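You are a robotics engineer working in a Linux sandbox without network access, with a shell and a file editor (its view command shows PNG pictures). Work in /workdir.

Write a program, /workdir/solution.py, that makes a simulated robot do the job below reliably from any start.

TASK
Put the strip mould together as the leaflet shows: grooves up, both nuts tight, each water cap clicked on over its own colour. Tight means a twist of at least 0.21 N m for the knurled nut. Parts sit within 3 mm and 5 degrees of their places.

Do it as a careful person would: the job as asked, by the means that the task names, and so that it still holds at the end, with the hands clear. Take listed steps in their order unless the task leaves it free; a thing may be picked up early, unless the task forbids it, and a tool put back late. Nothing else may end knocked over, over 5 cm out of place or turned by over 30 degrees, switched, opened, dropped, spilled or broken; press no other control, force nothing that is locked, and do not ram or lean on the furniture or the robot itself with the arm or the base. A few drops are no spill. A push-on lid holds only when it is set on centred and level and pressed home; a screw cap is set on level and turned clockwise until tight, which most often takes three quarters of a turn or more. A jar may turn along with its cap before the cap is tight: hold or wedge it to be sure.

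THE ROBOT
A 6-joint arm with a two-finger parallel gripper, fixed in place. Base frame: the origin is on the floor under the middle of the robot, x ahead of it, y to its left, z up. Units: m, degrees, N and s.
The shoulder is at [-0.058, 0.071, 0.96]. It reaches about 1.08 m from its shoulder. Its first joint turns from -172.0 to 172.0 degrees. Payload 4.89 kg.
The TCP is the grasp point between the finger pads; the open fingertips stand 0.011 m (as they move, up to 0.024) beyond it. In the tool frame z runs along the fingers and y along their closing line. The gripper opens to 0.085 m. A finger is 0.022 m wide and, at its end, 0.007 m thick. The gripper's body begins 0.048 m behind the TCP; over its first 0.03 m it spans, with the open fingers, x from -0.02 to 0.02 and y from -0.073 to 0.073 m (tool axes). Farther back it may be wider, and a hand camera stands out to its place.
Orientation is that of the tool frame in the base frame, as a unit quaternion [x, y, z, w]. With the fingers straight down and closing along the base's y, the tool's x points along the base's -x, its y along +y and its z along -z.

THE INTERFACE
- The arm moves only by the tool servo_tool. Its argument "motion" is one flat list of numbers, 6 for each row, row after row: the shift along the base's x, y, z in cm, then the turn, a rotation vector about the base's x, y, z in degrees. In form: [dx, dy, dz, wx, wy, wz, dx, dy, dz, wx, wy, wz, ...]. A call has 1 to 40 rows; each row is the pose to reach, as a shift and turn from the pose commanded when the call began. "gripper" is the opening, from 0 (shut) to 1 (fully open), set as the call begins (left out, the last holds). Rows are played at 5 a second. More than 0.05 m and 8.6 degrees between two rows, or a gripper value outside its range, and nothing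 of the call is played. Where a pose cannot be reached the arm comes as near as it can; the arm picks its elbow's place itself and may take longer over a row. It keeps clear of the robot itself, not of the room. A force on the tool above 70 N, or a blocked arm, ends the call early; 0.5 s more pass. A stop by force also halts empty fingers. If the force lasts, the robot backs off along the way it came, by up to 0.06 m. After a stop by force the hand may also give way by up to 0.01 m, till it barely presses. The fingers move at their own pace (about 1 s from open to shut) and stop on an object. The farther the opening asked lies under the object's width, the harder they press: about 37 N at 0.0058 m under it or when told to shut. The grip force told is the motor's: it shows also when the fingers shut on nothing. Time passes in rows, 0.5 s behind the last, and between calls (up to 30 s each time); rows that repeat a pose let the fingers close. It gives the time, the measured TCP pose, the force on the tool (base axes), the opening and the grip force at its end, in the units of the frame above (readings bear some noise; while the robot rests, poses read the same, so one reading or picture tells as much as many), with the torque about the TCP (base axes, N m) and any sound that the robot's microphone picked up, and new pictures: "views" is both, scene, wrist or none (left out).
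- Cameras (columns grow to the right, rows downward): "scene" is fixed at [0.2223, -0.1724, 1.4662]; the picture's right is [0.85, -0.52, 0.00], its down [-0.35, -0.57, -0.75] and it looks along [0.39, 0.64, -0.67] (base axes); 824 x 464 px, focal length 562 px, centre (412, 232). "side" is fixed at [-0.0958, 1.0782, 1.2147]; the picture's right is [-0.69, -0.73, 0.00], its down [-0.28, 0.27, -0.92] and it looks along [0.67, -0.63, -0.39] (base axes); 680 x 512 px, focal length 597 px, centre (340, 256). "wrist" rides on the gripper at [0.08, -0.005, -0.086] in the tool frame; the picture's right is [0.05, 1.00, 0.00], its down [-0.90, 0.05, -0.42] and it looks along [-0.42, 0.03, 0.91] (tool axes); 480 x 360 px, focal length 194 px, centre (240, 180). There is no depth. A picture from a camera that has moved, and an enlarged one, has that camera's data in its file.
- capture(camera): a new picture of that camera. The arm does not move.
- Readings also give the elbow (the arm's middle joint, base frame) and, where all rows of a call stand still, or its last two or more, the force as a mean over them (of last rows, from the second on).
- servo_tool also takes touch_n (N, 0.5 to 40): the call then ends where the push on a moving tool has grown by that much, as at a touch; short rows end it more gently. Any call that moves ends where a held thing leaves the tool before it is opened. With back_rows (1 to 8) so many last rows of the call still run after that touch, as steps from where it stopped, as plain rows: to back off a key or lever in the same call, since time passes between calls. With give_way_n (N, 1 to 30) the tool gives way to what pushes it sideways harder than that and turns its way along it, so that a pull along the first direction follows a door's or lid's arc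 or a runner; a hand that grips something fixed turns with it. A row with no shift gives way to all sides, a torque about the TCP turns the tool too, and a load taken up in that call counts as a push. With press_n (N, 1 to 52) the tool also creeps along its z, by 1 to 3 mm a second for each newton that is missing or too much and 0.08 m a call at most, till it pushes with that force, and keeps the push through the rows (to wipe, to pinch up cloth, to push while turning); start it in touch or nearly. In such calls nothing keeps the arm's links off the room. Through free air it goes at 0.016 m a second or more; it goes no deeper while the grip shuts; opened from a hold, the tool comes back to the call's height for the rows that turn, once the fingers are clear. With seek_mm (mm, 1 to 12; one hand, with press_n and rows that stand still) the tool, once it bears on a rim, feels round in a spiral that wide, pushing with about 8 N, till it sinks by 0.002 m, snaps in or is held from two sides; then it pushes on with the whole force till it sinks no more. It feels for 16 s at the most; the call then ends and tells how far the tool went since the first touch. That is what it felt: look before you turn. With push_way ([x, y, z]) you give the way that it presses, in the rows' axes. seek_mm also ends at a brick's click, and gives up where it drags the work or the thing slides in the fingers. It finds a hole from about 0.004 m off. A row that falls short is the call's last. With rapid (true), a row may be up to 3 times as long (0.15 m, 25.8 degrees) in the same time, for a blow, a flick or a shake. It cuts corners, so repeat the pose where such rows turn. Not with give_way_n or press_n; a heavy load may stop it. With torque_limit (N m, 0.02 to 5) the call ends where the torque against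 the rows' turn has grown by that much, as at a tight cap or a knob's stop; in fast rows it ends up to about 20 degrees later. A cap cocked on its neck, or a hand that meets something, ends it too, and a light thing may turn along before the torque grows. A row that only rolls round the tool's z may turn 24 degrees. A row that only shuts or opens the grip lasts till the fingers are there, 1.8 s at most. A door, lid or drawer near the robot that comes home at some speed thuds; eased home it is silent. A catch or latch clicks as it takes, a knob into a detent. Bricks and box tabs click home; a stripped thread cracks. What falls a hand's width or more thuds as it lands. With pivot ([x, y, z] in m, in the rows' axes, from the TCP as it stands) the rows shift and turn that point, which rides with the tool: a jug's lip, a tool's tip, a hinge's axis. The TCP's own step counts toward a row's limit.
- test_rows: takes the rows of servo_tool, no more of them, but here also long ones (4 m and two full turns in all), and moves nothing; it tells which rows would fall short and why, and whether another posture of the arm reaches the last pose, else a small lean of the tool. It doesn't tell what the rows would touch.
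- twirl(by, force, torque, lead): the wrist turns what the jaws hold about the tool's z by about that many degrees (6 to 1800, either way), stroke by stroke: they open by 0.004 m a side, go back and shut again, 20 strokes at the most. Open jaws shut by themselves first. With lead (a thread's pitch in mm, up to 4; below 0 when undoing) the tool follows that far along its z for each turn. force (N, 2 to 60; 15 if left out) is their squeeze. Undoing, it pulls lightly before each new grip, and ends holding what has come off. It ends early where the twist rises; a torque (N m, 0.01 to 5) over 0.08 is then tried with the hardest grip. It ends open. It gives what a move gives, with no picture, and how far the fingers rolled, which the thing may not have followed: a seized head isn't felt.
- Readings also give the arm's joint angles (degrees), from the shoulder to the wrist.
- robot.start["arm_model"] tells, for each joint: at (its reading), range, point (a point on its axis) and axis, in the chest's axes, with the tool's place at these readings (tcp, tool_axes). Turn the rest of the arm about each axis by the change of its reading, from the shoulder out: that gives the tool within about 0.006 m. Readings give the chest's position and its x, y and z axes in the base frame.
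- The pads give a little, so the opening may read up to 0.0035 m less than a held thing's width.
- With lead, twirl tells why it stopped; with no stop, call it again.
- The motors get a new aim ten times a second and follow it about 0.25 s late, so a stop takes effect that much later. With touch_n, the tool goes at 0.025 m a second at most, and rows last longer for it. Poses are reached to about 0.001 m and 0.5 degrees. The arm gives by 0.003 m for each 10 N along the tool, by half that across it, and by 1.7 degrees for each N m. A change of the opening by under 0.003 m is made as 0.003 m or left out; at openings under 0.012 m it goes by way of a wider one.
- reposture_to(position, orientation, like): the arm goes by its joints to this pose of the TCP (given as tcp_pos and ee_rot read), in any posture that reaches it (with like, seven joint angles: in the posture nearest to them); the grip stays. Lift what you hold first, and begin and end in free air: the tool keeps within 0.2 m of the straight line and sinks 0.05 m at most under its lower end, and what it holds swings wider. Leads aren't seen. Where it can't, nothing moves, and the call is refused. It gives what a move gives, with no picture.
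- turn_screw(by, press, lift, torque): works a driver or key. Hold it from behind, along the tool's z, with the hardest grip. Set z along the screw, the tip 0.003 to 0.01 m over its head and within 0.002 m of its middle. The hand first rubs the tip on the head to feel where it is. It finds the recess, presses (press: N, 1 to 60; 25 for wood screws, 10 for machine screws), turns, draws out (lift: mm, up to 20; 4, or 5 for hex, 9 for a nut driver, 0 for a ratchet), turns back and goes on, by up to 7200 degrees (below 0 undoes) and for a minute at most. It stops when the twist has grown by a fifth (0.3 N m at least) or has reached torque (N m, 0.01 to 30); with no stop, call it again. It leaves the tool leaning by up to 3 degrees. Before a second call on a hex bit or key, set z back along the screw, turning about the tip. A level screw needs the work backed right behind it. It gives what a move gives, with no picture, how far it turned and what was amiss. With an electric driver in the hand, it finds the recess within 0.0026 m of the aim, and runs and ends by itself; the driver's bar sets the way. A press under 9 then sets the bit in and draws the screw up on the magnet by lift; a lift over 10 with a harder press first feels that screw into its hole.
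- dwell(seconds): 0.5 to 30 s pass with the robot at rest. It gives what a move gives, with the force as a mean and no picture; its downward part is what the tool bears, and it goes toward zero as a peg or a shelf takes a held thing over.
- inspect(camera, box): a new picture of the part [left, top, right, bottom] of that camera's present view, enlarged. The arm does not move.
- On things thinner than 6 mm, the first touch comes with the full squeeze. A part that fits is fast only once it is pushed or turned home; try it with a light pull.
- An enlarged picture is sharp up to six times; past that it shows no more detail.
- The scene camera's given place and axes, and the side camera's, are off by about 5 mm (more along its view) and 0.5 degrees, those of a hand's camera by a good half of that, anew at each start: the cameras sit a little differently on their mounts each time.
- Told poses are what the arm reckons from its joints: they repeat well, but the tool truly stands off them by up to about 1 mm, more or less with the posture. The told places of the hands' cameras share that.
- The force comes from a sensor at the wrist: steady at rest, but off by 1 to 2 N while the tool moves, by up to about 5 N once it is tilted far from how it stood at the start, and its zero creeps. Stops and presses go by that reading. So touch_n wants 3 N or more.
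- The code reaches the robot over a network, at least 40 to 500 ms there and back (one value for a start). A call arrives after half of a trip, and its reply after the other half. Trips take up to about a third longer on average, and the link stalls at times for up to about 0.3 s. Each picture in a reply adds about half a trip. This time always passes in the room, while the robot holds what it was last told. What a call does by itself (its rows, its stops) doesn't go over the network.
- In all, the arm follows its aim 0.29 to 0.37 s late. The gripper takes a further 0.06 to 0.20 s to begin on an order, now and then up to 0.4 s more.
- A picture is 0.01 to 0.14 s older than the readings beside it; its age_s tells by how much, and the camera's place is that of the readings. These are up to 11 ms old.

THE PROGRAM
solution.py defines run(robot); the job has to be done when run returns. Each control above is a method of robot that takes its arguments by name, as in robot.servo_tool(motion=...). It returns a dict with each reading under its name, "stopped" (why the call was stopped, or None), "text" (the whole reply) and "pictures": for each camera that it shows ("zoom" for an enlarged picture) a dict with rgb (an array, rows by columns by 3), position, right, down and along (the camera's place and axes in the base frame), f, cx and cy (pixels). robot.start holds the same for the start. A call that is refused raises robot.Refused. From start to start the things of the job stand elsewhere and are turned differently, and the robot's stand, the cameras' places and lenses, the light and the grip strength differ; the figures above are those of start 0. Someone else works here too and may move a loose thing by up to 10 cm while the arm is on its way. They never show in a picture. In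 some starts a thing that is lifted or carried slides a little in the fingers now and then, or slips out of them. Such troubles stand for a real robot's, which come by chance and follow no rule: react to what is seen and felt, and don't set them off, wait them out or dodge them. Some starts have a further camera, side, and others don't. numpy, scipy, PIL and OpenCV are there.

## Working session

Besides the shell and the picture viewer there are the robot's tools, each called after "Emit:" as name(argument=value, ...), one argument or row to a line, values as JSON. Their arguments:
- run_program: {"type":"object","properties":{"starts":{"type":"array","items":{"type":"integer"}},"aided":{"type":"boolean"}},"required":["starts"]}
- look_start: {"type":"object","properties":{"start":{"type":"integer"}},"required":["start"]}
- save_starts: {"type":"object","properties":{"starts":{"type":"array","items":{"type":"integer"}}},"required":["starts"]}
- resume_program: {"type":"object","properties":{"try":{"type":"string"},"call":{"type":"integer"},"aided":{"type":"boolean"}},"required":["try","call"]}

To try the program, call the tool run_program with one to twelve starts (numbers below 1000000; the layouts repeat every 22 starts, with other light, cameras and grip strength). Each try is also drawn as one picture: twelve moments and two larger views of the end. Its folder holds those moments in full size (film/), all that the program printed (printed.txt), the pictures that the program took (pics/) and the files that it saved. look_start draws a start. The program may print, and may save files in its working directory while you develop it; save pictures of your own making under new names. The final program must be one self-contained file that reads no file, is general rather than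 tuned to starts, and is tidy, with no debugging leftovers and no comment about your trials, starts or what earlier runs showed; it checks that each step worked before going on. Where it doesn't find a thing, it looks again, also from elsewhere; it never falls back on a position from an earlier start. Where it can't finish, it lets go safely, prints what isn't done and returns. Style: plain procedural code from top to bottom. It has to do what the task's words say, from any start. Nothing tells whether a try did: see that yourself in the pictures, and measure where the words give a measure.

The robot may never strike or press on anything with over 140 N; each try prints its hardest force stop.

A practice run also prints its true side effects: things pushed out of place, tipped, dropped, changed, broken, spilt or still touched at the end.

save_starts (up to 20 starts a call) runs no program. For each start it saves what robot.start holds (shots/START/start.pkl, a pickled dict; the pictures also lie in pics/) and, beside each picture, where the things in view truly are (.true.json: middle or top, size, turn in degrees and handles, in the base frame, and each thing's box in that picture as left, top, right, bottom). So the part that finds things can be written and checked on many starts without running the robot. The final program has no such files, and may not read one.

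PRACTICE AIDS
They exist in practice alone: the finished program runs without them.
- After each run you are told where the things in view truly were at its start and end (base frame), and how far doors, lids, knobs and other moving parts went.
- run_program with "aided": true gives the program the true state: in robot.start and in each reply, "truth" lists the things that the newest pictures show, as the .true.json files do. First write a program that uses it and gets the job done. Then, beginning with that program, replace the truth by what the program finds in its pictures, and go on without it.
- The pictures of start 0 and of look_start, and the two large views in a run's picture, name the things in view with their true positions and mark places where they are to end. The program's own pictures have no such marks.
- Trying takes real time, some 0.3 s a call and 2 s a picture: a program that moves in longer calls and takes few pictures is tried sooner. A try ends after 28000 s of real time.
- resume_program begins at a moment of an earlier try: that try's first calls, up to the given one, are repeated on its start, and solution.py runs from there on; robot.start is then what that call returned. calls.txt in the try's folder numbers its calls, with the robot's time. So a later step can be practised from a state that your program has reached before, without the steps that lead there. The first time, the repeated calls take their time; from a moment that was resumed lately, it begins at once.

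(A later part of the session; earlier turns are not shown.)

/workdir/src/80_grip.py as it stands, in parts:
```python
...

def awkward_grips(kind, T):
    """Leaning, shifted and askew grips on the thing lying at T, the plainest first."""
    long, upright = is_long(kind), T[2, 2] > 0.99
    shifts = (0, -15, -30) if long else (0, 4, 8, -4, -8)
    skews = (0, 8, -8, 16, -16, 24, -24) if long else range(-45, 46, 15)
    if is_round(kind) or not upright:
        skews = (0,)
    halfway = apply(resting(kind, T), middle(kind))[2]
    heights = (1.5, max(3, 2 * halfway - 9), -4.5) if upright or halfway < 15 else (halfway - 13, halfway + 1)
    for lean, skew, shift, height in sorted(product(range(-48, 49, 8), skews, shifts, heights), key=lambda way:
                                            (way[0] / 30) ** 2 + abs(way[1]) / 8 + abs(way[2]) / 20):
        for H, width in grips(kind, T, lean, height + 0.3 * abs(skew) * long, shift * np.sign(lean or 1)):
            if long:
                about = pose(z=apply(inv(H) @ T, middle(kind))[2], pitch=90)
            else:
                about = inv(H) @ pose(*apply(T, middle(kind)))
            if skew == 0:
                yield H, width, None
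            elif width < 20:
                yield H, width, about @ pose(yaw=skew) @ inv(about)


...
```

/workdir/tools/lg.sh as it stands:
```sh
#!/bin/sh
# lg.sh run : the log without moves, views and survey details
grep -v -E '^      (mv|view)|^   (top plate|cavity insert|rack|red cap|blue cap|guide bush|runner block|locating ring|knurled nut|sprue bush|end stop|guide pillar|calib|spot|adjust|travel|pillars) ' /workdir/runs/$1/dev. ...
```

Emit:
run_program(
  starts=[102,103,104,105,106,107,108,109,110,111,112,113],
)

```text
start 102: the program ran to its end; ended at 2088 s after 1187 calls; force stops 0; side effects: none; picture: runs/035_start102/film.png
truly, at the start (base frame, m): mould base middle [0.807, 0.356, 0.775], turned -105.0 degrees; guide pillar middle [0.762, 0.145, 0.779], turned 33.0 degrees; cavity insert middle [0.808, 0.695, 0.757], turned -174.0 degrees; end stop middle [0.931, 0.584, 0.757], turned 77.0 degrees; guide bush middle [0.552, 0.055, 0.756], turned -92.0 degrees; guide pillar middle [0.806, 0.143, 0.779], turned -124.0 degrees; cavity insert middle [0.75, 0.567, 0.757], turned 1.0 degrees; end stop middle [0.593, 0.173, 0.757], turned 124.0 degrees; guide bush middle [0.828, 0.082, 0.756], turned -58.0 degrees; runner block middle [0.844, 0.624, 0.757], turned 170.0 degrees; top plate middle [0.659, 0.39, 0.752], turned -100.0 degrees; sprue bush middle [0.763, 0.056, 0.757], turned -107.0 degrees; locating ring middle [0.655, 0.06, 0.751], turned -91.0 degrees; knurled nut middle [0.988, 0.028, 0.754], turned -62.0 degrees; knurled nut middle [0.678, 0.652, 0.754], turned -131.0 degrees; blue water cap middle [0.675, -0.019, 0.756], turned 149.0 degrees
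truly, at the end (base frame, m): mould base middle [0.807, 0.356, 0.775], turned -105.0 degrees; guide pillar middle [0.789, 0.229, 0.783], turned 16.0 degrees; cavity insert middle [0.804, 0.357, 0.765], turned -105.0 degrees; end stop middle [0.794, 0.248, 0.765], turned 75.0 degrees; guide bush middle [0.789, 0.229, 0.787], turned -75.0 degrees; guide pillar middle [0.855, 0.477, 0.783], turned -92.0 degrees; cavity insert middle [0.84, 0.348, 0.765], turned 75.0 degrees; end stop middle [0.849, 0.457, 0.765], turned -105.0 degrees; guide bush middle [0.855, 0.477, 0.787], turned -43.0 degrees; runner block middle [0.822, 0.353, 0.765], turned -105.0 degrees; top plate middle [0.822, 0.353, 0.782], turned 75.0 degrees; sprue bush middle [0.822, 0.353, 0.788], turned -94.0 degrees; locating ring middle [0.822, 0.353, 0.792], turned 1.0 degrees; knurled nut middle [0.806, 0.293, 0.795], turned -11.0 degrees; knurled nut middle [0.838, 0.412, 0.795], turned -133.0 degrees; blue water cap middle [0.754, 0.314, 0.773], turned 178.0 degrees
Setback: dropped on purpose
Setback: dropped on purpose
Setback: dropped on purpose
Setback: dropped on purpose
Setback: the locating ring has left its place
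Setback: dropped on purpose
The mould is put together.

start 103: the program ran to its end; ended at 1556 s after 1024 calls; force stops 0; side effects: none; picture: runs/035_start103/film.png
truly, at the start (base frame, m): mould base middle [0.732, 0.312, 0.772], turned -90.0 degrees; guide pillar middle [0.71, 0.086, 0.776], turned -95.0 degrees; cavity insert middle [0.696, 0.509, 0.754], turned -6.0 degrees; end stop middle [0.912, 0.611, 0.754], turned -160.0 degrees; guide bush middle [0.613, 0.128, 0.753], turned 148.0 degrees; guide pillar middle [0.755, 0.082, 0.776], turned -95.0 degrees; cavity insert middle [0.773, 0.548, 0.754], turned 0.0 degrees; end stop middle [0.532, 0.467, 0.754], turned 40.0 degrees; guide bush middle [0.517, 0.184, 0.753], turned -128.0 degrees; runner block middle [0.531, 0.364, 0.754], turned 159.0 degrees; top plate middle [0.6, 0.314, 0.749], turned -95.0 degrees; sprue bush middle [0.843, 0.012, 0.754], turned -53.0 degrees; locating ring middle [0.526, 0.124, 0.748], turned 79.0 degrees; knurled nut middle [0.658, -0.013, 0.751], turned 97.0 degrees; knurled nut middle [0.523, -0.052, 0.751], turned 121.0 degrees; blue water cap middle [0.553, 0.406, 0.752], turned -62.0 degrees
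truly, at the end (base frame, m): mould base middle [0.732, 0.312, 0.772], turned -90.0 degrees; guide pillar middle [0.749, 0.181, 0.78], turned -90.0 degrees; cavity insert middle [0.728, 0.312, 0.762], turned 90.0 degrees; end stop middle [0.748, 0.202, 0.762], turned -90.0 degrees; guide bush middle [0.746, 0.443, 0.784], turned -31.0 degrees; guide pillar middle [0.746, 0.443, 0.78], turned -53.0 degrees; cavity insert middle [0.766, 0.312, 0.762], turned 90.0 degrees; end stop middle [0.747, 0.422, 0.762], turned 90.0 degrees; guide bush middle [0.748, 0.181, 0.784], turned -128.0 degrees; runner block middle [0.748, 0.312, 0.762], turned -90.0 degrees; top plate middle [0.748, 0.312, 0.779], turned -90.0 degrees; sprue bush middle [0.747, 0.312, 0.785], turned 37.0 degrees; locating ring middle [0.747, 0.312, 0.79], turned 91.0 degrees; knurled nut middle [0.747, 0.374, 0.793], turned 102.0 degrees; knurled nut middle [0.748, 0.25, 0.793], turned 135.0 degrees; blue water cap middle [0.691, 0.256, 0.771], turned -77.0 degrees
Setback: dropped on purpose
Setback: dropped on purpose
Setback: dropped on purpose
Setback: dropped on purpose
Setback: dropped on purpose
The mould is put together.

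start 104: the program ran to its end; ended at 1487 s after 1088 calls; force stops 0; side effects: none; picture: runs/035_start104/film.png
truly, at the start (base frame, m): mould base middle [0.616, 0.363, 0.766], turned -84.0 degrees; guide pillar middle [0.632, 0.147, 0.77], turned 149.0 degrees; cavity insert middle [0.517, 0.548, 0.749], turned -7.0 degrees; end stop middle [0.425, 0.488, 0.749], turned 51.0 degrees; guide bush middle [0.525, 0.198, 0.748], turned 122.0 degrees; guide pillar middle [0.673, 0.133, 0.77], turned 93.0 degrees; cavity insert middle [0.617, 0.609, 0.749], turned 3.0 degrees; end stop middle [0.467, 0.646, 0.749], turned 26.0 degrees; guide bush middle [0.443, 0.017, 0.748], turned 180.0 degrees; runner block middle [0.613, 0.037, 0.749], turned -144.0 degrees; top plate middle [0.479, 0.383, 0.744], turned -101.0 degrees; sprue bush middle [0.525, 0.121, 0.749], turned 80.0 degrees; locating ring middle [0.795, 0.054, 0.743], turned -85.0 degrees; knurled nut middle [0.462, 0.178, 0.746], turned -126.0 degrees; knurled nut middle [0.67, 0.0, 0.746], turned 7.0 degrees; blue water cap middle [0.504, 0.758, 0.747], turned -37.0 degrees
truly, at the end (base frame, m): mould base middle [0.616, 0.363, 0.766], turned -84.0 degrees; guide pillar middle [0.646, 0.239, 0.774], turned 129.0 degrees; cavity insert middle [0.612, 0.362, 0.757], turned 96.0 degrees; end stop middle [0.619, 0.469, 0.757], turned 96.0 degrees; guide bush middle [0.525, 0.198, 0.748], turned 122.0 degrees; guide pillar middle [0.618, 0.489, 0.774], turned 130.0 degrees; cavity insert middle [0.649, 0.366, 0.757], turned 96.0 degrees; end stop middle [0.642, 0.259, 0.757], turned 97.0 degrees; guide bush middle [0.443, 0.017, 0.748], turned 180.0 degrees; runner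 block middle [0.631, 0.364, 0.757], turned -83.0 degrees; top plate middle [0.604, 0.363, 0.775], turned -84.0 degrees; sprue bush middle [0.525, 0.121, 0.749], turned 80.0 degrees; locating ring middle [0.795, 0.054, 0.743], turned -85.0 degrees; knurled nut middle [0.462, 0.178, 0.746], turned -126.0 degrees; knurled nut middle [0.67, 0.0, 0.746], turned 7.0 degrees; blue water cap middle [0.504, 0.758, 0.747], turned -37.0 degrees
Setback: dropped on purpose
Setback: dropped on purpose
Setback: no guide pillar is felt in its place
Setback: the guide pillar has slipped out of the fingers
Setback: dropped on purpose
Setback: no top plate is found
Setback: the top plate cannot be gripped
Setback: the top plate cannot be gripped
Setback: no top plate is found
Not done: top plate, guide bush, guide bush, sprue bush, locating ring, knurled nut, knurled nut, blue cap, red cap, blue cap, red cap

start 105: the program ran to its end; ended at 1611 s after 1330 calls; force stops 0; side effects: none; picture: runs/035_start105/film.png
truly, at the start (base frame, m): mould base middle [0.669, 0.445, 0.77], turned -86.0 degrees; guide pillar middle [0.659, 0.248, 0.774], turned -85.0 degrees; cavity insert middle [0.525, 0.652, 0.753], turned 20.0 degrees; end stop middle [0.559, 0.743, 0.753], turned -158.0 degrees; guide bush middle [0.488, 0.184, 0.752], turned 38.0 degrees; guide pillar middle [0.703, 0.252, 0.774], turned -85.0 degrees; cavity insert middle [0.697, 0.767, 0.753], turned 28.0 degrees; end stop middle [0.662, 0.653, 0.753], turned 89.0 degrees; guide bush middle [0.708, 0.201, 0.752], turned -87.0 degrees; runner block middle [0.585, 0.861, 0.753], turned 85.0 degrees; top plate middle [0.487, 0.444, 0.748], turned -91.0 degrees; sprue bush middle [0.547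, 0.172, 0.753], turned -147.0 degrees; locating ring middle [0.789, 0.167, 0.747], turned -4.0 degrees; knurled nut middle [0.539, 0.232, 0.749], turned -141.0 degrees; knurled nut middle [0.551, 0.119, 0.749], turned -116.0 degrees; blue water cap middle [0.468, 0.123, 0.751], turned -37.0 degrees
truly, at the end (base frame, m): mould base middle [0.669, 0.445, 0.77], turned -86.0 degrees; guide pillar middle [0.693, 0.318, 0.778], turned -60.0 degrees; cavity insert middle [0.702, 0.447, 0.761], turned 94.0 degrees; end stop middle [0.676, 0.552, 0.761], turned -86.0 degrees; guide bush middle [0.693, 0.318, 0.782], turned 53.0 degrees; guide pillar middle [0.674, 0.573, 0.778], turned 93.0 degrees; cavity insert middle [0.665, 0.445, 0.761], turned 94.0 degrees; end stop middle [0.691, 0.339, 0.761], turned 94.0 degrees; guide bush middle [0.674, 0.573, 0.782], turned -50.0 degrees; runner block middle [0.684, 0.446, 0.761], turned 94.0 degrees; top plate middle [0.683, 0.446, 0.777], turned -86.0 degrees; sprue bush middle [0.683, 0.446, 0.783], turned -117.0 degrees; locating ring middle [0.683, 0.446, 0.788], turned 19.0 degrees; knurled nut middle [0.539, 0.232, 0.749], turned -141.0 degrees; knurled nut middle [0.601, 0.301, 0.749], turned 114.0 degrees; blue water cap middle [0.468, 0.123, 0.751], turned -37.0 degrees
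Setback: dropped on purpose
Setback: the fingers met something
Setback: the guide pillar has slipped out of the fingers
Setback: the fingers met something
Setback: dropped on purpose
Setback: dropped on purpose
Setback: dropped on purpose
Setback: the fingers met something
Setback: the fingers met something
Setback: the fingers met something
Setback: the fingers met something
Not done: knurled nut, knurled nut, blue cap, red cap, blue cap, red cap

start 106: the program ran to its end; ended at 2516 s after 1494 calls; force stops 1, the hardest at 106 N; side effects: none; picture: runs/035_start106/film.png
truly, at the start (base frame, m): mould base middle [0.742, 0.31, 0.771], turned -93.0 degrees; guide pillar middle [0.716, 0.083, 0.775], turned -94.0 degrees; cavity insert middle [0.671, 0.504, 0.752], turned -5.0 degrees; end stop middle [0.772, 0.616, 0.752], turned 122.0 degrees; guide bush middle [0.617, -0.093, 0.751], turned 173.0 degrees; guide pillar middle [0.763, 0.08, 0.775], turned -94.0 degrees; cavity insert middle [0.654, 0.551, 0.752], turned -4.0 degrees; end stop middle [0.624, 0.671, 0.752], turned -16.0 degrees; guide bush middle [0.806, 0.001, 0.751], turned -136.0 degrees; runner block middle [0.755, 0.728, 0.752], turned 1.0 degrees; top plate middle [0.613, 0.297, 0.747], turned 86.0 degrees; sprue bush middle [0.886, -0.06, 0.752], turned 178.0 degrees; locating ring middle [0.536, -0.061, 0.745], turned 84.0 degrees; knurled nut middle [0.656, 0.014, 0.748], turned 46.0 degrees; knurled nut middle [0.781, -0.082, 0.748], turned 68.0 degrees; blue water cap middle [0.602, 0.081, 0.75], turned -85.0 degrees
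truly, at the end (base frame, m): mould base middle [0.742, 0.31, 0.771], turned -93.0 degrees; guide pillar middle [0.75, 0.171, 0.779], turned -94.0 degrees; cavity insert middle [0.778, 0.308, 0.761], turned -93.0 degrees; end stop middle [0.752, 0.193, 0.761], turned -93.0 degrees; guide bush middle [0.766, 0.447, 0.784], turned -142.0 degrees; guide pillar middle [0.766, 0.447, 0.779], turned -63.0 degrees; cavity insert middle [0.738, 0.311, 0.761], turned 87.0 degrees; end stop middle [0.765, 0.425, 0.761], turned 87.0 degrees; guide bush middle [0.75, 0.171, 0.784], turned -137.0 degrees; runner block middle [0.758, 0.309, 0.761], turned 87.0 degrees; top plate middle [0.758, 0.309, 0.779], turned 86.0 degrees; sprue bush middle [0.758, 0.309, 0.785], turned 152.0 degrees; locating ring middle [0.758, 0.31, 0.79], turned 121.0 degrees; knurled nut middle [0.754, 0.243, 0.793], turned 72.0 degrees; knurled nut middle [0.762, 0.375, 0.793], turned -176.0 degrees; blue water cap middle [0.705, 0.429, 0.769], turned -45.0 degrees
Setback: dropped on purpose
Setback: the fingers met something
Setback: the fingers met something
Setback: the fingers met something
Setback: the sprue bush is not where it was
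Setback: the arm was stopped on its way
Setback: dropped on purpose
Setback: dropped on purpose
Setback: dropped on purpose
Setback: dropped on purpose
The mould is put together.

start 107: the program ran to its end; ended at 1605 s after 1015 calls; force stops 0; side effects: none; picture: runs/035_start107/film.png
truly, at the start (base frame, m): mould base middle [0.701, 0.49, 0.774], turned -97.0 degrees; guide pillar middle [0.726, 0.218, 0.778], turned 157.0 degrees; cavity insert middle [0.668, 0.696, 0.755], turned 16.0 degrees; end stop middle [0.674, 0.834, 0.755], turned 75.0 degrees; guide bush middle [0.515, 0.697, 0.754], turned -5.0 degrees; guide pillar middle [0.772, 0.206, 0.778], turned -168.0 degrees; cavity insert middle [0.575, 0.831, 0.755], turned -114.0 degrees; end stop middle [0.544, 0.171, 0.755], turned -62.0 degrees; guide bush middle [0.611, 0.154, 0.754], turned 12.0 degrees; runner block middle [0.49, 0.532, 0.755], turned 91.0 degrees; top plate middle [0.57, 0.481, 0.75], turned -87.0 degrees; sprue bush middle [0.588, 0.291, 0.755], turned 169.0 degrees; locating ring middle [0.844, 0.122, 0.748], turned -51.0 degrees; knurled nut middle [0.835, 0.237, 0.752], turned 176.0 degrees; knurled nut middle [0.668, 0.167, 0.752], turned 111.0 degrees; blue water cap middle [0.679, 0.1, 0.753], turned 19.0 degrees
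truly, at the end (base frame, m): mould base middle [0.701, 0.49, 0.774], turned -97.0 degrees; guide pillar middle [0.701, 0.353, 0.782], turned -172.0 degrees; cavity insert middle [0.737, 0.486, 0.764], turned 83.0 degrees; end stop middle [0.704, 0.375, 0.764], turned 83.0 degrees; guide bush middle [0.732, 0.624, 0.787], turned -21.0 degrees; guide pillar middle [0.732, 0.624, 0.782], turned -130.0 degrees; cavity insert middle [0.697, 0.491, 0.764], turned -97.0 degrees; end stop middle [0.729, 0.602, 0.764], turned 84.0 degrees; guide bush middle [0.701, 0.353, 0.787], turned 39.0 degrees; runner block middle [0.716, 0.488, 0.764], turned 83.0 degrees; top plate middle [0.716, 0.489, 0.781], turned 83.0 degrees; sprue bush middle [0.716, 0.488, 0.788], turned -176.0 degrees; locating ring middle [0.717, 0.489, 0.792], turned -21.0 degrees; knurled nut middle [0.709, 0.424, 0.796], turned -39.0 degrees; knurled nut middle [0.724, 0.553, 0.796], turned 169.0 degrees; blue water cap middle [0.652, 0.438, 0.772], turned 49.0 degrees
Setback: dropped on purpose
Setback: dropped on purpose
Setback: dropped on purpose
Setback: dropped on purpose
Setback: the guide bush has slipped out of the fingers
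The mould is put together.

start 108: the program ran to its end; ended at 1115 s after 964 calls; force stops 0; side effects: none; picture: runs/035_start108/film.png
truly, at the start (base frame, m): mould base middle [0.668, 0.336, 0.777], turned -90.0 degrees; guide pillar middle [0.634, 0.127, 0.781], turned -52.0 degrees; cavity insert middle [0.439, 0.456, 0.759], turned -95.0 degrees; end stop middle [0.626, 0.533, 0.759], turned -91.0 degrees; guide bush middle [0.527, 0.055, 0.758], turned -49.0 degrees; guide pillar middle [0.681, 0.133, 0.781], turned -103.0 degrees; cavity insert middle [0.721, 0.641, 0.759], turned -167.0 degrees; end stop middle [0.536, -0.019, 0.759], turned -69.0 degrees; guide bush middle [0.438, 0.045, 0.758], turned 39.0 degrees; runner block middle [0.805, 0.033, 0.759], turned -72.0 degrees; top plate middle [0.542, 0.334, 0.753], turned -83.0 degrees; sprue bush middle [0.471, 0.286, 0.759], turned 77.0 degrees; locating ring middle [0.494, 0.13, 0.752], turned 102.0 degrees; knurled nut middle [0.474, 0.388, 0.755], turned 61.0 degrees; knurled nut middle [0.614, 0.044, 0.755], turned 74.0 degrees; blue water cap middle [0.489, 0.577, 0.757], turned -175.0 degrees
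truly, at the end (base frame, m): mould base middle [0.668, 0.336, 0.777], turned -90.0 degrees; guide pillar middle [0.685, 0.472, 0.785], turned -29.0 degrees; cavity insert middle [0.704, 0.336, 0.767], turned -90.0 degrees; end stop middle [0.684, 0.222, 0.767], turned 90.0 degrees; guide bush middle [0.527, 0.055, 0.758], turned -49.0 degrees; guide pillar middle [0.677, 0.186, 0.775], turned -4.0 degrees; cavity insert middle [0.664, 0.337, 0.767], turned -90.0 degrees; end stop middle [0.685, 0.451, 0.767], turned 90.0 degrees; guide bush middle [0.438, 0.045, 0.758], turned 39.0 degrees; runner block middle [0.684, 0.336, 0.767], turned -90.0 degrees; top plate middle [0.542, 0.334, 0.753], turned -83.0 degrees; sprue bush middle [0.471, 0.286, 0.759], turned 77.0 degrees; locating ring middle [0.494, 0.13, 0.752], turned 102.0 degrees; knurled nut middle [0.474, 0.388, 0.755], turned 61.0 degrees; knurled nut middle [0.614, 0.044, 0.755], turned 74.0 degrees; blue water cap middle [0.489, 0.577, 0.757], turned -175.0 degrees
Setback: dropped on purpose
Setback: the end stop has slipped out of the fingers
Setback: the end stop has slipped out of the fingers
Setback: dropped on purpose
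Setback: no guide pillar is found
Setback: no guide pillar is found
Setback: no guide pillar is found
Setback: no guide pillar is found
Setback: no guide pillar is found
Not done: guide pillar, top plate, guide bush, guide bush, sprue bush, locating ring, knurled nut, knurled nut, blue cap, red cap, blue cap, red cap

start 109: the program ran to its end; ended at 2119 s after 1088 calls; force stops 0; side effects: none; picture: runs/035_start109/film.png
truly, at the start (base frame, m): mould base middle [0.784, 0.241, 0.768], turned -88.0 degrees; guide pillar middle [0.766, 0.03, 0.771], turned -112.0 degrees; cavity insert middle [0.702, 0.444, 0.751], turned -11.0 degrees; end stop middle [0.615, 0.6, 0.751], turned -102.0 degrees; guide bush middle [0.572, 0.222, 0.75], turned 8.0 degrees; guide pillar middle [0.806, 0.014, 0.771], turned -112.0 degrees; cavity insert middle [0.893, 0.53, 0.751], turned 14.0 degrees; end stop middle [0.839, 0.616, 0.751], turned -129.0 degrees; guide bush middle [0.865, -0.123, 0.75], turned 53.0 degrees; runner block middle [0.74, 0.565, 0.751], turned 70.0 degrees; top plate middle [0.658, 0.215, 0.746], turned -99.0 degrees; sprue bush middle [0.977, -0.1, 0.751], turned -34.0 degrees; locating ring middle [0.623, -0.028, 0.745], turned 89.0 degrees; knurled nut middle [0.902, -0.072, 0.747], turned 142.0 degrees; knurled nut middle [0.602, 0.035, 0.747], turned -56.0 degrees; blue water cap middle [0.565, 0.163, 0.749], turned 62.0 degrees
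truly, at the end (base frame, m): mould base middle [0.784, 0.241, 0.768], turned -88.0 degrees; guide pillar middle [0.795, 0.366, 0.775], turned -88.0 degrees; cavity insert middle [0.817, 0.242, 0.758], turned 92.0 degrees; end stop middle [0.795, 0.346, 0.758], turned -88.0 degrees; guide bush middle [0.803, 0.117, 0.779], turned -8.0 degrees; guide pillar middle [0.803, 0.117, 0.775], turned -103.0 degrees; cavity insert middle [0.781, 0.241, 0.758], turned 92.0 degrees; end stop middle [0.803, 0.137, 0.758], turned 92.0 degrees; guide bush middle [0.795, 0.366, 0.779], turned 83.0 degrees; runner block middle [0.799, 0.241, 0.758], turned 92.0 degrees; top plate middle [0.799, 0.242, 0.775], turned -88.0 degrees; sprue bush middle [0.799, 0.242, 0.78], turned 2.0 degrees; locating ring middle [0.799, 0.242, 0.785], turned 46.0 degrees; knurled nut middle [0.801, 0.182, 0.788], turned 153.0 degrees; knurled nut middle [0.797, 0.301, 0.788], turned -39.0 degrees; blue water cap middle [0.742, 0.345, 0.766], turned 77.0 degrees
Setback: dropped on purpose
Setback: dropped on purpose
Setback: dropped on purpose
Setback: dropped on purpose
Setback: dropped on purpose
The mould is put together.

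start 110: the program ran to its end; ended at 2093 s after 1418 calls; force stops 0; side effects: none; picture: runs/035_start110/film.png
truly, at the start (base frame, m): mould base middle [0.678, 0.552, 0.764], turned -81.0 degrees; guide pillar middle [0.709, 0.32, 0.768], turned 48.0 degrees; cavity insert middle [0.513, 0.698, 0.747], turned 14.0 degrees; end stop middle [0.499, 0.816, 0.747], turned 135.0 degrees; guide bush middle [0.818, 0.283, 0.746], turned 88.0 degrees; guide pillar middle [0.754, 0.32, 0.768], turned -172.0 degrees; cavity insert middle [0.61, 0.792, 0.747], turned 1.0 degrees; end stop middle [0.636, 0.24, 0.747], turned -35.0 degrees; guide bush middle [0.5, 0.221, 0.746], turned 93.0 degrees; runner block middle [0.601, 0.153, 0.747], turned -165.0 degrees; top plate middle [0.557, 0.524, 0.742], turned -79.0 degrees; sprue bush middle [0.508, 0.153, 0.747], turned -14.0 degrees; locating ring middle [0.513, 0.325, 0.74], turned -64.0 degrees; knurled nut middle [0.509, 0.426, 0.743], turned 128.0 degrees; knurled nut middle [0.685, 0.839, 0.743], turned -16.0 degrees; blue water cap middle [0.457, 0.515, 0.745], turned -88.0 degrees
truly, at the end (base frame, m): mould base middle [0.678, 0.552, 0.764], turned -81.0 degrees; guide pillar middle [0.712, 0.426, 0.772], turned 57.0 degrees; cavity insert middle [0.711, 0.557, 0.755], turned -81.0 degrees; end stop middle [0.709, 0.446, 0.755], turned 99.0 degrees; guide bush middle [0.712, 0.426, 0.777], turned 102.0 degrees; guide pillar middle [0.673, 0.682, 0.772], turned -148.0 degrees; cavity insert middle [0.674, 0.551, 0.755], turned 99.0 degrees; end stop middle [0.676, 0.662, 0.755], turned 99.0 degrees; guide bush middle [0.673, 0.682, 0.777], turned 123.0 degrees; runner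 block middle [0.693, 0.554, 0.755], turned -81.0 degrees; top plate middle [0.693, 0.554, 0.772], turned 99.0 degrees; sprue bush middle [0.692, 0.554, 0.778], turned 16.0 degrees; locating ring middle [0.692, 0.554, 0.782], turned -28.0 degrees; knurled nut middle [0.683, 0.615, 0.785], turned 5.0 degrees; knurled nut middle [0.702, 0.493, 0.785], turned 144.0 degrees; blue water cap middle [0.62, 0.654, 0.763], turned -140.0 degrees
Setback: dropped on purpose
Setback: the cavity insert is not where it was
Setback: the top plate has slipped out of the fingers
Setback: dropped on purpose
Setback: dropped on purpose
Setback: dropped on purpose
Setback: the fingers met something
Setback: the fingers met something
Setback: the red cap has slipped out of the fingers
The mould is put together.

start 111: the program ran to its end; ended at 2038 s after 1636 calls; force stops 0; side effects: none; picture: runs/035_start111/film.png
truly, at the start (base frame, m): mould base middle [0.785, -0.094, 0.775], turned -138.0 degrees; guide pillar middle [0.638, -0.271, 0.779], turned 31.0 degrees; cavity insert middle [0.907, 0.059, 0.759], turned 139.0 degrees; end stop middle [0.448, -0.303, 0.759], turned -66.0 degrees; guide bush middle [0.681, -0.383, 0.758], turned 134.0 degrees; guide pillar middle [0.658, -0.307, 0.779], turned -86.0 degrees; cavity insert middle [0.692, 0.055, 0.759], turned -135.0 degrees; end stop middle [0.634, -0.391, 0.759], turned -60.0 degrees; guide bush middle [0.666, -0.491, 0.758], turned 1.0 degrees; runner block middle [0.584, -0.437, 0.759], turned -51.0 degrees; top plate middle [0.693, -0.042, 0.755], turned -135.0 degrees; sprue bush middle [0.426, -0.234, 0.759], turned -58.0 degrees; locating ring middle [1.113, 0.008, 0.753],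 turned 110.0 degrees; knurled nut middle [0.912, 0.28, 0.756], turned 75.0 degrees; knurled nut middle [0.482, -0.198, 0.756], turned 96.0 degrees; blue water cap middle [0.546, -0.153, 0.758], turned -144.0 degrees
truly, at the end (base frame, m): 
Setback: dropped on purpose
Setback: the cavity insert has slipped out of the fingers
Setback: the fingers did not shut on the end stop
Setback: the end stop does not go in
Setback: the guide pillar has slipped out of the fingers
Setback: the fingers met something
Setback: dropped on purpose
Setback: dropped on purpose
Setback: dropped on purpose
Setback: the fingers met something
Setback: the fingers met something
Setback: the fingers met something
Setback: the fingers met something
Not done: knurled nut, blue cap, red cap, blue cap, red cap

start 112: the program ran to its end; ended at 1063 s after 871 calls; force stops 0; side effects: none; picture: runs/035_start112/film.png
truly, at the start (base frame, m): mould base middle [0.732, 0.304, 0.767], turned -101.0 degrees; guide pillar middle [0.712, 0.058, 0.771], turned 38.0 degrees; cavity insert middle [0.878, 0.678, 0.749], turned -3.0 degrees; end stop middle [0.557, 0.58, 0.749], turned 122.0 degrees; guide bush middle [0.545, 0.509, 0.748], turned -50.0 degrees; guide pillar middle [0.758, 0.056, 0.771], turned 174.0 degrees; cavity insert middle [0.737, 0.593, 0.749], turned 174.0 degrees; end stop middle [0.657, -0.017, 0.749], turned 150.0 degrees; guide bush middle [0.618, -0.078, 0.748], turned 150.0 degrees; runner block middle [0.532, 0.229, 0.749], turned -147.0 degrees; top plate middle [0.614, 0.32, 0.744], turned -94.0 degrees; sprue bush middle [0.577, 0.064, 0.749], turned 114.0 degrees; locating ring middle [0.83, -0.012, 0.742], turned -88.0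 degrees; knurled nut middle [0.573, 0.142, 0.745], turned -176.0 degrees; knurled nut middle [0.912, -0.021, 0.745], turned -170.0 degrees; blue water cap middle [0.688, -0.05, 0.747], turned -27.0 degrees
truly, at the end (base frame, m): 
Setback: dropped on purpose
Setback: dropped on purpose
Setback: dropped on purpose
Setback: the fingers met something
Setback: the fingers met something
Setback: the fingers met something
Setback: the fingers met something
Not done: guide bush, guide bush, sprue bush, locating ring, knurled nut, knurled nut, blue cap, red cap, blue cap, red cap

start 113: the program ran to its end; ended at 993 s after 834 calls; force stops 0; side effects: none; picture: runs/035_start113/film.png
truly, at the start (base frame, m): mould base middle [0.672, 0.312, 0.772], turned -93.0 degrees; guide pillar middle [0.627, 0.086, 0.775], turned -98.0 degrees; cavity insert middle [0.599, 0.562, 0.754], turned 30.0 degrees; end stop middle [0.615, 0.678, 0.754], turned -171.0 degrees; guide bush middle [0.532, -0.014, 0.753], turned 14.0 degrees; guide pillar middle [0.672, 0.08, 0.775], turned -98.0 degrees; cavity insert middle [0.465, 0.474, 0.754], turned -90.0 degrees; end stop middle [0.74, 0.738, 0.754], turned 26.0 degrees; guide bush middle [0.742, 0.033, 0.753], turned 108.0 degrees; runner block middle [0.502, 0.717, 0.754], turned 104.0 degrees; top plate middle [0.516, 0.322, 0.749], turned -92.0 degrees; sprue bush middle [0.582, -0.043, 0.754], turned -99.0 degrees; locating ring middle [0.517, 0.087, 0.748], turned -162.0 degrees; knurled nut middle [0.472, -0.009, 0.751], turned 166.0 degrees; knurled nut middle [0.501, -0.074, 0.751], turned -90.0 degrees; blue water cap middle [0.566, 0.179, 0.752], turned 6.0 degrees
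truly, at the end (base frame, m): mould base middle [0.672, 0.312, 0.772], turned -93.0 degrees; guide pillar middle [0.681, 0.182, 0.779], turned -93.0 degrees; cavity insert middle [0.706, 0.31, 0.762], turned 87.0 degrees; end stop middle [0.693, 0.42, 0.762], turned -93.0 degrees; guide bush middle [0.551, 0.033, 0.753], turned -61.0 degrees; guide pillar middle [0.694, 0.441, 0.779], turned -63.0 degrees; cavity insert middle [0.668, 0.312, 0.762], turned -93.0 degrees; end stop middle [0.681, 0.203, 0.762], turned -93.0 degrees; guide bush middle [0.742, 0.033, 0.753], turned 108.0 degrees; runner block middle [0.687, 0.311, 0.762], turned 87.0 degrees; top plate middle [0.688, 0.311, 0.779], turned -93.0 degrees; sprue bush middle [0.582, -0.043, 0.754], turned -99.0 degrees; locating ring middle [0.517, 0.087, 0.748], turned -162.0 degrees; knurled nut middle [0.472, -0.009, 0.751], turned 166.0 degrees; knurled nut middle [0.501, -0.074, 0.751], turned -90.0 degrees; blue water cap middle [0.566, 0.179, 0.752], turned 6.0 degrees
Setback: the end stop is not where it was
Setback: dropped on purpose
Setback: dropped on purpose
Setback: the fingers met something
Setback: the fingers met something
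Setback: the fingers met something
Setback: the fingers met something
Not done: guide bush, guide bush, sprue bush, locating ring, knurled nut, knurled nut, blue cap, red cap, blue cap, red cap
```

```bash
cd /workdir && for r in 102 104 105 106 108 110 111 112 113; do echo == $r; tools/lg.sh 035_start$r | grep -E 'DROP|TROUBLE|STRAY|bring' | grep -v 'on purpose' | sed 's/awkward_grips/aw/'; done
```

```text
== 102
 bring runner block aw False 32.0 None 4 128.249 [-268. -48.] [-217. -175.] [0. 0. 1.] [ 0. -0. 1.]
 bring cavity insert aw False 40.0 None 4 -151.987 [-327. -101.] [-217. -159.] [0. 0. 1.] [-0. 0. 1.]
DROP end stop [-142. -79. 37.] 21 30
 STRAY end stop 0.831 0.62 [-161.2 -78.6 6.9] [-0. 1. -0.] True
 bring end stop aw False 40.0 None 0.5 -55.557 [-172. -80.] [-169. -95.] [-0. 1. -0.] [-0. 0. 1.]
 bring end stop aw False 40.0 [ 1. 6. 1. 10. 0. -11.] 4 -141.037 [-252. 46.] [-169. -95.] [0. 0. 1.] [ 0. -0. 1.]
DROP guide pillar [157. -2. 27.] 4 8
 STRAY guide pillar 0.28 0.622 [150.8 0.1 21.3] [0.64 0.45 0.63] False
 bring guide pillar aw False 1.306 None 4 -68.826 [173. -0.] [183. -95.] [0.6 0.5 0.6] [-0. 0. 1.]
DROP top plate [ 5. -167. 72.] 4 13
 STRAY top plate 0.831 0.575 [ 5.2 -166.9 6.3] [ 0. -0. 1.] True
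 bring knurled nut aw False 8.0 None 4 -125.021 [271. 244.] [263. 209.] [0. 0. 1.] [0. 0. 1.]
DROP knurled nut [263. 209. 26.] 3 6
 STRAY knurled nut 0.796 0.589 [266.7 203.9 7.2] [-0. -0. 1.] True
TROUBLE the locating ring has left its place
 STRAY locating ring 0.635 0.452 [-13.6 78.2 13. ] [-0.34 0.35 0.87] False
 bring locating ring aw False 13.884 None 4 42.119 [-14. 80.] [ -9. -111.] [-0.3 0.4 0.9] [ 0. -0. 1.]
DROP red cap [146. -58. 38.] 9 13
 STRAY red cap 0.889 0.715 [128. -56.8 17.3] [-0. -0. 1.] False
 bring red cap aw False 39.974 None 4 146.292 [128. -57.] [ 135. -111.] [-0. -0. 1.] [-0. 0. 1.]
== 104
DROP cavity insert [-225. 15. 72.] 6 23
 STRAY cavity insert 0.827 0.652 [-224.4 14.4 10.9] [ 0. -0. 1.] True
DROP cavity insert [-139. -71. 48.] 7 20
 STRAY cavity insert 0.812 0.609 [-148. -71.8 17.8] [-0.09 -0.99 0.08] False
 bring cavity insert aw False 34.971 None 4 1.005 [-139. -67.] [-189. -37.] [-0.1 -1. 0.1] [-1. -0. 0.]
 bring cavity insert aw False 40.0 None 4 11.432 [-189. -37.] [-201. -31.] [-1. -0. 0.] [-0. -0. 1.]
TROUBLE no guide pillar is felt in its place
 STRAY guide pillar 0.583 0.645 [167.1 -3. 14.5] [-0.92 0.18 0.36] False
 bring guide pillar aw False 19.141 None 4 -89.558 [193. 0.] [263. -47.] [-0.9 0.2 0.4] [0. 0. 1.]
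TROUBLE the guide pillar has slipped out of the fingers
 STRAY guide pillar 0.581 0.639 [162.5 -3.2 15.5] [0.52 0.76 0.4 ] False
 bring guide pillar aw False 16.302 None 4 -90.344 [188. 0.] [263. -47.] [0.5 0.8 0.4] [ 0. -0. 1.]
DROP top plate [ -3. -29. 71.] 10 14
 STRAY top plate 0.467 0.063 [-21.3 -44.7 25.8] [-0. 0.87 0.5 ] False
TROUBLE no top plate is found
 STRAY top plate 0.579 0.293 [ 23.2 -26. 37.1] [0. 0.72 0.7 ] False
TROUBLE the top plate cannot be gripped
 STRAY top plate 0.477 0.267 [ 32.2 -25.8 36.6] [-0. -0.71 0.7 ] False
TROUBLE the top plate cannot be gripped
 STRAY top plate 0.375 0.2 [ 68.7 -26.4 36.9] [0. 0.71 0.7 ] False
 STRAY top plate 0.2 0.294 [ 31.7 -26.2 36.9] [ 0. -0.72 0.7 ] False
TROUBLE no top plate is found
== 105
 bring runner block aw False 24.0 None 4 144.62 [-421. -69.] [-185. -63.] [0. 0. 1.] [-0. -0. 1.]
DROP cavity insert [-216. -143. 56.] 3 20
 STRAY cavity insert 0.519 0.571 [-215.9 -143.5 11. ] [-0. -0. 1.] True
TROUBLE the fingers met something
 STRAY cavity insert 0.444 0.606 [-243.8 -86.6 11.8] [0. 0. 1.] False
 bring cavity insert aw False 24.0 None 4 14.711 [-319. 36.] [-265. -47.] [0. 0. 1.] [0. 0. 1.]
TROUBLE the guide pillar has slipped out of the fingers
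 STRAY guide bush 0.735 0.511 [255. 8. 10.5] [-0. -0. 1.] False
 STRAY guide pillar 0.378 0.564 [241.3 -19.4 5.8] [-0.86 0.5 0. ] True
 bring guide pillar aw True 0.0 None 0.5 -60.178 [266. -32.] [264. -75.] [-0.9 0.5 0. ] [-0.9 0.5 -0. ]
TROUBLE the fingers met something
 STRAY guide pillar 0.382 0.53 [240.7 -19.3 5.8] [0.34 0.94 0. ] True
 bring guide pillar aw False 40.0 None 0.5 108.484 [216. -6.] [263. -47.] [0.3 0.9 0. ] [-0. 0. 1.]
DROP top plate [ -12. -197. 72.] 5 13
 STRAY top plate 0.802 0.585 [ -11.5 -175.2 6.2] [ 0. -0. 1.] True
 STRAY guide bush 0.753 0.51 [254.2 12.4 10. ] [ 0. -0. 1.] True
DROP locating ring [287. 52. 59.] 5 25
 STRAY locating ring 0.827 0.611 [287.4 38.9 4.6] [-0. 0. 1.] False
DROP knurled nut [180. -99. 64.] 8 18
 STRAY knurled nut 0.797 0.492 [138.9 -92.4 7.1] [ 0. -0. -1.] True
 bring knurled nut aw False 40.0 None 2 62.123 [139. -92.] [ 142. -110.] [ 0. -0. -1.] [ 1. 0. -0.]
TROUBLE the fingers met something
 STRAY knurled nut 0.788 0.5 [138.7 -92.3 7.1] [-0. -0. -1.] True
 bring knurled nut aw False 40.0 None 2 44.157 [139. -92.] [ 142. -108.] [-0. -0. -1.] [ 1. 0. -0.]
TROUBLE the fingers met something
 STRAY knurled nut 0.787 0.491 [138.8 -92. 7.1] [ 0. -0. -1.] True
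 bring knurled nut aw False 40.0 None 2 26.176 [139. -92.] [ 139. -104.] [ 0. -0. -1.] [ 1. -0.3 -0. ]
TROUBLE the fingers met something
 STRAY knurled nut 0.79 0.512 [138.5 -92.3 7.1] [-0. 0. -1.] True
 bring knurled nut aw False 40.0 None 2 -96.936 [139. -92.] [ 142. -112.] [-0. 0. -1.] [ 1. 0. -0.]
TROUBLE the fingers met something
== 106
 bring runner block aw False 32.0 None 4 -142.307 [-418. -27.] [-345. -111.] [0. 0. 1.] [-0. -0. 1.]
DROP cavity insert [-64. -19. 74.] 13 22
 STRAY cavity insert 0.73 0.655 [-60.4 -17.1 33.3] [ 0. -0. 1.] False
TROUBLE the fingers met something
 STRAY cavity insert 0.741 0.666 [-60.3 -17. 33.3] [-0. 0. 1.] False
TROUBLE the fingers met something
 STRAY cavity insert 0.733 0.689 [-60.3 -17.2 33.2] [ 0. -0. 1.] False
TROUBLE the fingers met something
 STRAY cavity insert 0.73 0.682 [-60.3 -17.2 33.2] [ 0. -0. 1.] False
 bring end stop aw False 8.0 None 4 0.706 [-307. -3.] [-265. -31.] [0. 0. 1.] [0. 0. 1.]
TROUBLE the sprue bush is not where it was
TROUBLE the arm was stopped on its way
 bring sprue bush aw False 48.0 None 4 152.481 [362. 217.] [355. 31.] [-0. -0. -1.] [ 0.7 -0.7 -0. ]
 bring sprue bush aw False 40.0 None 4 106.086 [355. 31.] [343. 33.] [ 0.7 -0.7 -0. ] [0. 0. 1.]
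DROP locating ring [ 116. -117. 64.] 11 21
 STRAY locating ring 0.51 0.642 [ 115. -115.5 4.5] [-0. -0. 1.] True
DROP knurled nut [ 68. -79. 69.] 11 17
 STRAY knurled nut 0.791 0.498 [ 58.3 -119.5 7.1] [-0. 0.01 -1. ] False
 bring knurled nut aw False 39.946 None 4 96.679 [ 58. -119.] [ 63. -129.] [-0. 0. -1.] [-1. -0. -0.]
 bring knurled nut aw False 40.0 None 4 139.968 [ 63. -129.] [ 55. -127.] [-1. -0. -0.] [-0. 0. 1.]
DROP blue cap [ 197. -136. 41.] 4 17
 STRAY blue cap 0.909 0.7 [ 170.3 -132.2 10. ] [ 0. -0. 1.] False
DROP blue cap [ 208. -178. 40.] 4 12
 STRAY blue cap 0.924 0.649 [ 214. -183.8 8. ] [-0.82 0.58 -0. ] False
 bring blue cap aw False 40.12 None 4 -63.978 [ 207. -178.] [ 199. -175.] [-0.8 0.6 -0. ] [0. 0. 1.]
== 108
DROP cavity insert [-167. -13. 48.] 9 21
 STRAY cavity insert 0.774 0.636 [-164.9 -13. 30.6] [-0.19 0.03 0.98] False
TROUBLE the end stop has slipped out of the fingers
 STRAY end stop 0.697 0.598 [ 329.8 -141.5 11.5] [-0. -0. 1.] True
TROUBLE the end stop has slipped out of the fingers
 STRAY end stop 0.453 0.525 [-179.2 -58.9 7.3] [0. 1. 0.] True
 bring end stop aw False 40.0 None 4 111.968 [-191. -59.] [-201. -63.] [0. 1. 0.] [-0. 0. 1.]
DROP guide pillar [126. -16. 49.] 5 18
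TROUBLE no guide pillar is found
 STRAY guide pillar 0.667 0.058 [ 411.6 -319.5 29.7] [-0. 0. 1.] True
 STRAY guide pillar 0.794 -0.052 [ 389.2 -264. 1.6] [-0.25 0.95 0.19] False
TROUBLE no guide pillar is found
TROUBLE no guide pillar is found
 STRAY guide pillar 0.837 0.039 [ 363.5 -286.1 -2.7] [0.27 0.96 0.11] False
 STRAY guide pillar 0.775 0.145 [ 363. -285. 6.3] [0.21 0.98 0. ] True
TROUBLE no guide pillar is found
 STRAY guide pillar 0.658 0.049 [ 411.3 -318.8 29.7] [-0. -0. 1.] True
 STRAY guide pillar 0.796 -0.051 [ 389.1 -263.9 1.6] [-0.23 0.95 0.19] False
 STRAY guide pillar 0.699 0.096 [ 364.4 -285.9 6.3] [-0.95 0.31 0. ] True
TROUBLE no guide pillar is found
== 110
DROP cavity insert [-168. -156. 57.] 3 21
 STRAY cavity insert 0.889 0.625 [-168.7 -155. 11.2] [-0. -0. 1.] True
 bring cavity insert aw False 24.0 None 4 -131.379 [-248. -46.] [-201. -95.] [0. 0. 1.] [ 0. -0. 1.]
TROUBLE the cavity insert is not where it was
 STRAY cavity insert 0.85 0.617 [-206.6 -120.3 11.2] [-0. 0. 1.] True
TROUBLE the top plate has slipped out of the fingers
 STRAY top plate 0.803 0.517 [ 10.3 -137.5 6.3] [-0. -0. 1.] True
DROP locating ring [ 99. -105. 60.] 8 15
 STRAY locating ring 0.592 0.508 [ 80.1 -84.6 8.8] [ 0.22 -0.08 0.97] False
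 bring knurled nut aw False 32.0 None 4 -7.619 [-283. 37.] [-185. -79.] [0. 0. 1.] [ 0. -0. 1.]
DROP knurled nut [-260. 9. 27.] 3 9
 STRAY knurled nut 0.827 0.583 [-244.1 -9.4 7.6] [ 0.03 -0. 1. ] False
 bring knurled nut aw False 14.261 None 4 -11.852 [-244. -9.] [-185. -79.] [ 0. -0. 1.] [ 0. -0. 1.]
DROP blue cap [ -35. -177. 38.] 5 12
 STRAY blue cap 0.918 0.542 [ -50.7 -148.6 8. ] [-0.96 0.28 -0. ] True
 bring blue cap aw True 0.0 None 4 3.261 [ -46. -157.] [ -43. -168.] [-1. 0.3 -0. ] [-1. 0.3 0. ]
 bring blue cap aw False 40.0 None 2 28.186 [ -43. -168.] [ -41. -175.] [-1. 0.3 0. ] [-0. 0. 1.]
TROUBLE the fingers met something
 STRAY blue cap 0.914 0.518 [ -40. -158.7 8. ] [-0.38 0.92 0. ] True
 bring blue cap aw True 0.0 None 4 43.034 [ -42. -167.] [ -43. -184.] [-0.4 0.9 0. ] [-0.4 0.9 0. ]
 bring blue cap aw False 40.0 None 2 28.628 [ -43. -184.] [ -41. -191.] [-0.4 0.9 0. ] [-0. 0. 1.]
TROUBLE the fingers met something
 STRAY blue cap 0.916 0.574 [ -40.9 -174.4 7.7] [-0.26 -0.97 -0.01] False
 bring blue cap aw False 48.474 None 4 24.22 [ -43. -183.] [ -41. -191.] [-0.3 -1. -0. ] [ 0. -0. 1.]
 bring red cap aw False 32.0 None 4 160.414 [-312. -16.] [-217. -111.] [0. 0. 1.] [-0. 0. 1.]
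TROUBLE the red cap has slipped out of the fingers
 STRAY red cap 0.911 0.54 [ -31.9 -111.8 7.9] [-0.81 0.58 0. ] True
 bring red cap aw False 40.0 None 4 -2.418 [ -37. -104.] [ -41. -111.] [-0.8 0.6 0. ] [-0. 0. 1.]
== 111
DROP cavity insert [-18. 12. 71.] 15 21
 STRAY cavity insert 0.752 0.573 [-11.3 27.4 25.9] [ 0. -1. -0.01] False
 bring cavity insert aw True 16.064 None 4 -51.15 [-12. 17.] [-175. -18.] [ 0. -1. -0.] [ 0. -1. -0.]
 bring cavity insert aw False 40.0 None 4 -121.368 [-175. -18.] [-192. -23.] [ 0. -1. -0.] [-1. -0. -0.]
 bring cavity insert aw False 40.0 None 4 68.676 [-192. -23.] [-185. -15.] [-1. -0. -0.] [-0. 0. 1.]
TROUBLE the cavity insert has slipped out of the fingers
 STRAY cavity insert 0.89 0.6 [-202.9 -11. 7.4] [ 0. 1. -0.] True
 bring cavity insert aw False 40.0 None 4 -111.143 [-193. -15.] [-209. -22.] [ 0. 1. -0.] [1. 0. 0.]
 bring cavity insert aw False 40.0 None 4 78.811 [-209. -22.] [-217. -15.] [1. 0. 0.] [ 0. -0. 1.]
TROUBLE the fingers did not shut on the end stop
 STRAY end stop 0.855 0.704 [390.5 -18.1 10.2] [0. 0. 1.] True
TROUBLE the end stop does not go in
 STRAY end stop 0.829 0.69 [310.5 104.6 10.2] [ 0. -0. 1.] True
TROUBLE the guide pillar has slipped out of the fingers
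 STRAY guide pillar 0.325 0.537 [192.5 5.5 5.5] [-0.43 0.9 0. ] True
 bring guide pillar aw True 16.0 None 2 -62.899 [190. -21.] [ 205. -105.] [-0.4 0.9 0. ] [-0.4 0.9 0. ]
TROUBLE the fingers met something
 STRAY guide pillar 0.326 0.437 [192.9 5.6 5.5] [-0.49 0.87 0. ] True
 bring guide pillar aw True 16.0 None 2 117.597 [196. 32.] [282. 11.] [-0.5 0.9 0. ] [-0.5 0.9 0. ]
 bring guide pillar aw False 40.0 None 4 13.612 [282. 11.] [295. 17.] [-0.5 0.9 0. ] [-0. 0. 1.]
DROP guide pillar [179. 29. 27.] 4 9
 STRAY guide pillar 0.75 0.564 [169.7 25.6 26.3] [-0. -0. 1.] True
 bring locating ring aw False 48.0 None 2 9.03 [-311. 131.] [-217. 1.] [0. 0. 1.] [ 0. -0. 1.]
DROP locating ring [-235. 27. 27.] 6 10
 STRAY locating ring 0.742 0.597 [-231.5 21.7 4.5] [ 0.01 -0.01 1. ] False
DROP knurled nut [129. -66. 61.] 9 16
 STRAY knurled nut 0.805 0.531 [108.1 -84.3 6.7] [ 0. 0. -1.] True
 bring knurled nut aw False 40.0 None 2 -118.931 [108. -84.] [ 110. -111.] [ 0. 0. -1.] [ 0.5 -0.9 -0. ]
TROUBLE the fingers met something
 STRAY knurled nut 0.801 0.496 [108.1 -84.3 6.7] [-0. -0. -1.] True
 bring knurled nut aw False 40.0 None 2 -163.288 [108. -84.] [ 109. -114.] [-0. -0. -1.] [ 1. -0. -0.]
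TROUBLE the fingers met something
 STRAY knurled nut 0.8 0.515 [108.1 -84.1 6.7] [-0. -0. -1.] True
 bring knurled nut aw False 40.0 None 2 -141.215 [108. -84.] [ 108. -115.] [-0. -0. -1.] [ 1. 0. -0.]
TROUBLE the fingers met something
 STRAY knurled nut 0.799 0.504 [108.3 -83.8 6.7] [ 0. 0. -1.] True
 bring knurled nut aw False 40.0 None 2 56.4 [108. -84.] [ 109. -108.] [ 0. 0. -1.] [ 0.5 -0.9 -0. ]
TROUBLE the fingers met something
== 112
 bring cavity insert aw False 32.0 [-0. 9. 1. 16. 0. 0.] 4 -143.976 [-397. 54.] [-282. -63.] [0. 0. 1.] [-0. -0. 1.]
DROP end stop [-201. -223. 48.] 5 20
 STRAY end stop 0.759 0.59 [-196.7 -221.6 10.6] [-0.01 -0. 1. ] False
 bring end stop aw False 0.324 None 4 8.232 [-197. -222.] [-201. -207.] [-0. -0. 1.] [0. 0. 1.]
DROP guide pillar [-13. -75. 48.] 19 29
 STRAY guide pillar 0.276 0.553 [-33.1 -78.3 28.5] [-0. -0. 1.] False
DROP guide bush [-155. -171. 74.] 7 15
 STRAY guide bush 0.907 0.615 [-121.6 -200.1 9.2] [ 0. -0. -1.] False
 bring guide bush aw False 40.14 None 2 -18.62 [-122. -200.] [-131. -209.] [ 0. -0. -1.] [-1. -0. -0.]
TROUBLE the fingers met something
 STRAY guide bush 0.904 0.545 [-121.8 -200. 9.6] [-0. 0. -1.] True
 bring guide bush aw False 40.0 None 2 -117.507 [-122. -200.] [-125. -217.] [-0. 0. -1.] [-1. 0. -0.]
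TROUBLE the fingers met something
 STRAY guide bush 0.908 0.542 [-121.8 -200. 9. ] [-0.01 -0.01 -1. ] False
 bring guide bush aw False 39.566 None 2 45.831 [-122. -200.] [-117. -197.] [-0. -0. -1.] [-1. -0. -0.]
TROUBLE the fingers met something
 STRAY guide bush 0.905 0.596 [-121.8 -200.2 9.3] [-0. 0. -1.] False
 bring guide bush aw False 39.945 None 2 159.409 [-122. -200.] [-111. -210.] [-0. 0. -1.] [-0.7 0.7 -0. ]
TROUBLE the fingers met something
== 113
 bring end stop aw False 24.0 None 4 14.382 [-429. 31.] [-361. -47.] [0. 0. 1.] [-0. -0. 1.]
TROUBLE the end stop is not where it was
 STRAY end stop 0.846 0.707 [-459.6 83.8 10.9] [-0. 0. 1.] True
 bring end stop aw False 40.0 None 4 12.962 [-460. 84.] [-345. -31.] [-0. 0. 1.] [ 0. -0. 1.]
DROP end stop [-414. 38. 26.] 4 10
 STRAY end stop 0.832 0.615 [-403.5 18.9 7. ] [ 0. 1. -0.] True
 bring end stop aw True 16.0 None 4 11.364 [-398. 10.] [-353. -38.] [ 0. 1. -0.] [-0. 1. 0.]
 bring end stop aw False 40.0 None 4 75.517 [-353. -38.] [-345. -31.] [-0. 1. 0.] [0. 0. 1.]
DROP guide bush [ 261. -117. 72.] 7 21
 STRAY guide bush 0.886 0.568 [ 285.1 -121.3 9.3] [ 0. 0. -1.] True
 bring guide bush aw False 40.0 None 2 51.827 [ 285. -121.] [ 305. -143.] [ 0. 0. -1.] [ 0.9 0.5 -0. ]
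TROUBLE the fingers met something
 STRAY guide bush 0.879 0.569 [ 285.2 -121.5 9.3] [-0. 0. -1.] True
 bring guide bush aw False 40.0 None 2 28.136 [ 285. -122.] [ 305. -140.] [-0. 0. -1.] [-1. 0.3 -0. ]
TROUBLE the fingers met something
 STRAY guide bush 0.877 0.534 [ 285.1 -121.5 9.3] [-0. -0. -1.] True
 bring guide bush aw False 40.0 None 2 67.098 [ 285. -121.] [ 305. -145.] [-0. -0. -1.] [ 1. 0.3 -0. ]
TROUBLE the fingers met something
 STRAY guide bush 0.875 0.576 [ 285.2 -121.6 9.3] [-0. 0. -1.] True
 bring guide bush aw False 40.0 None 2 58.664 [ 285. -122.] [ 305. -144.] [-0. 0. -1.] [ 1. -0. -0.]
TROUBLE the fingers met something
```

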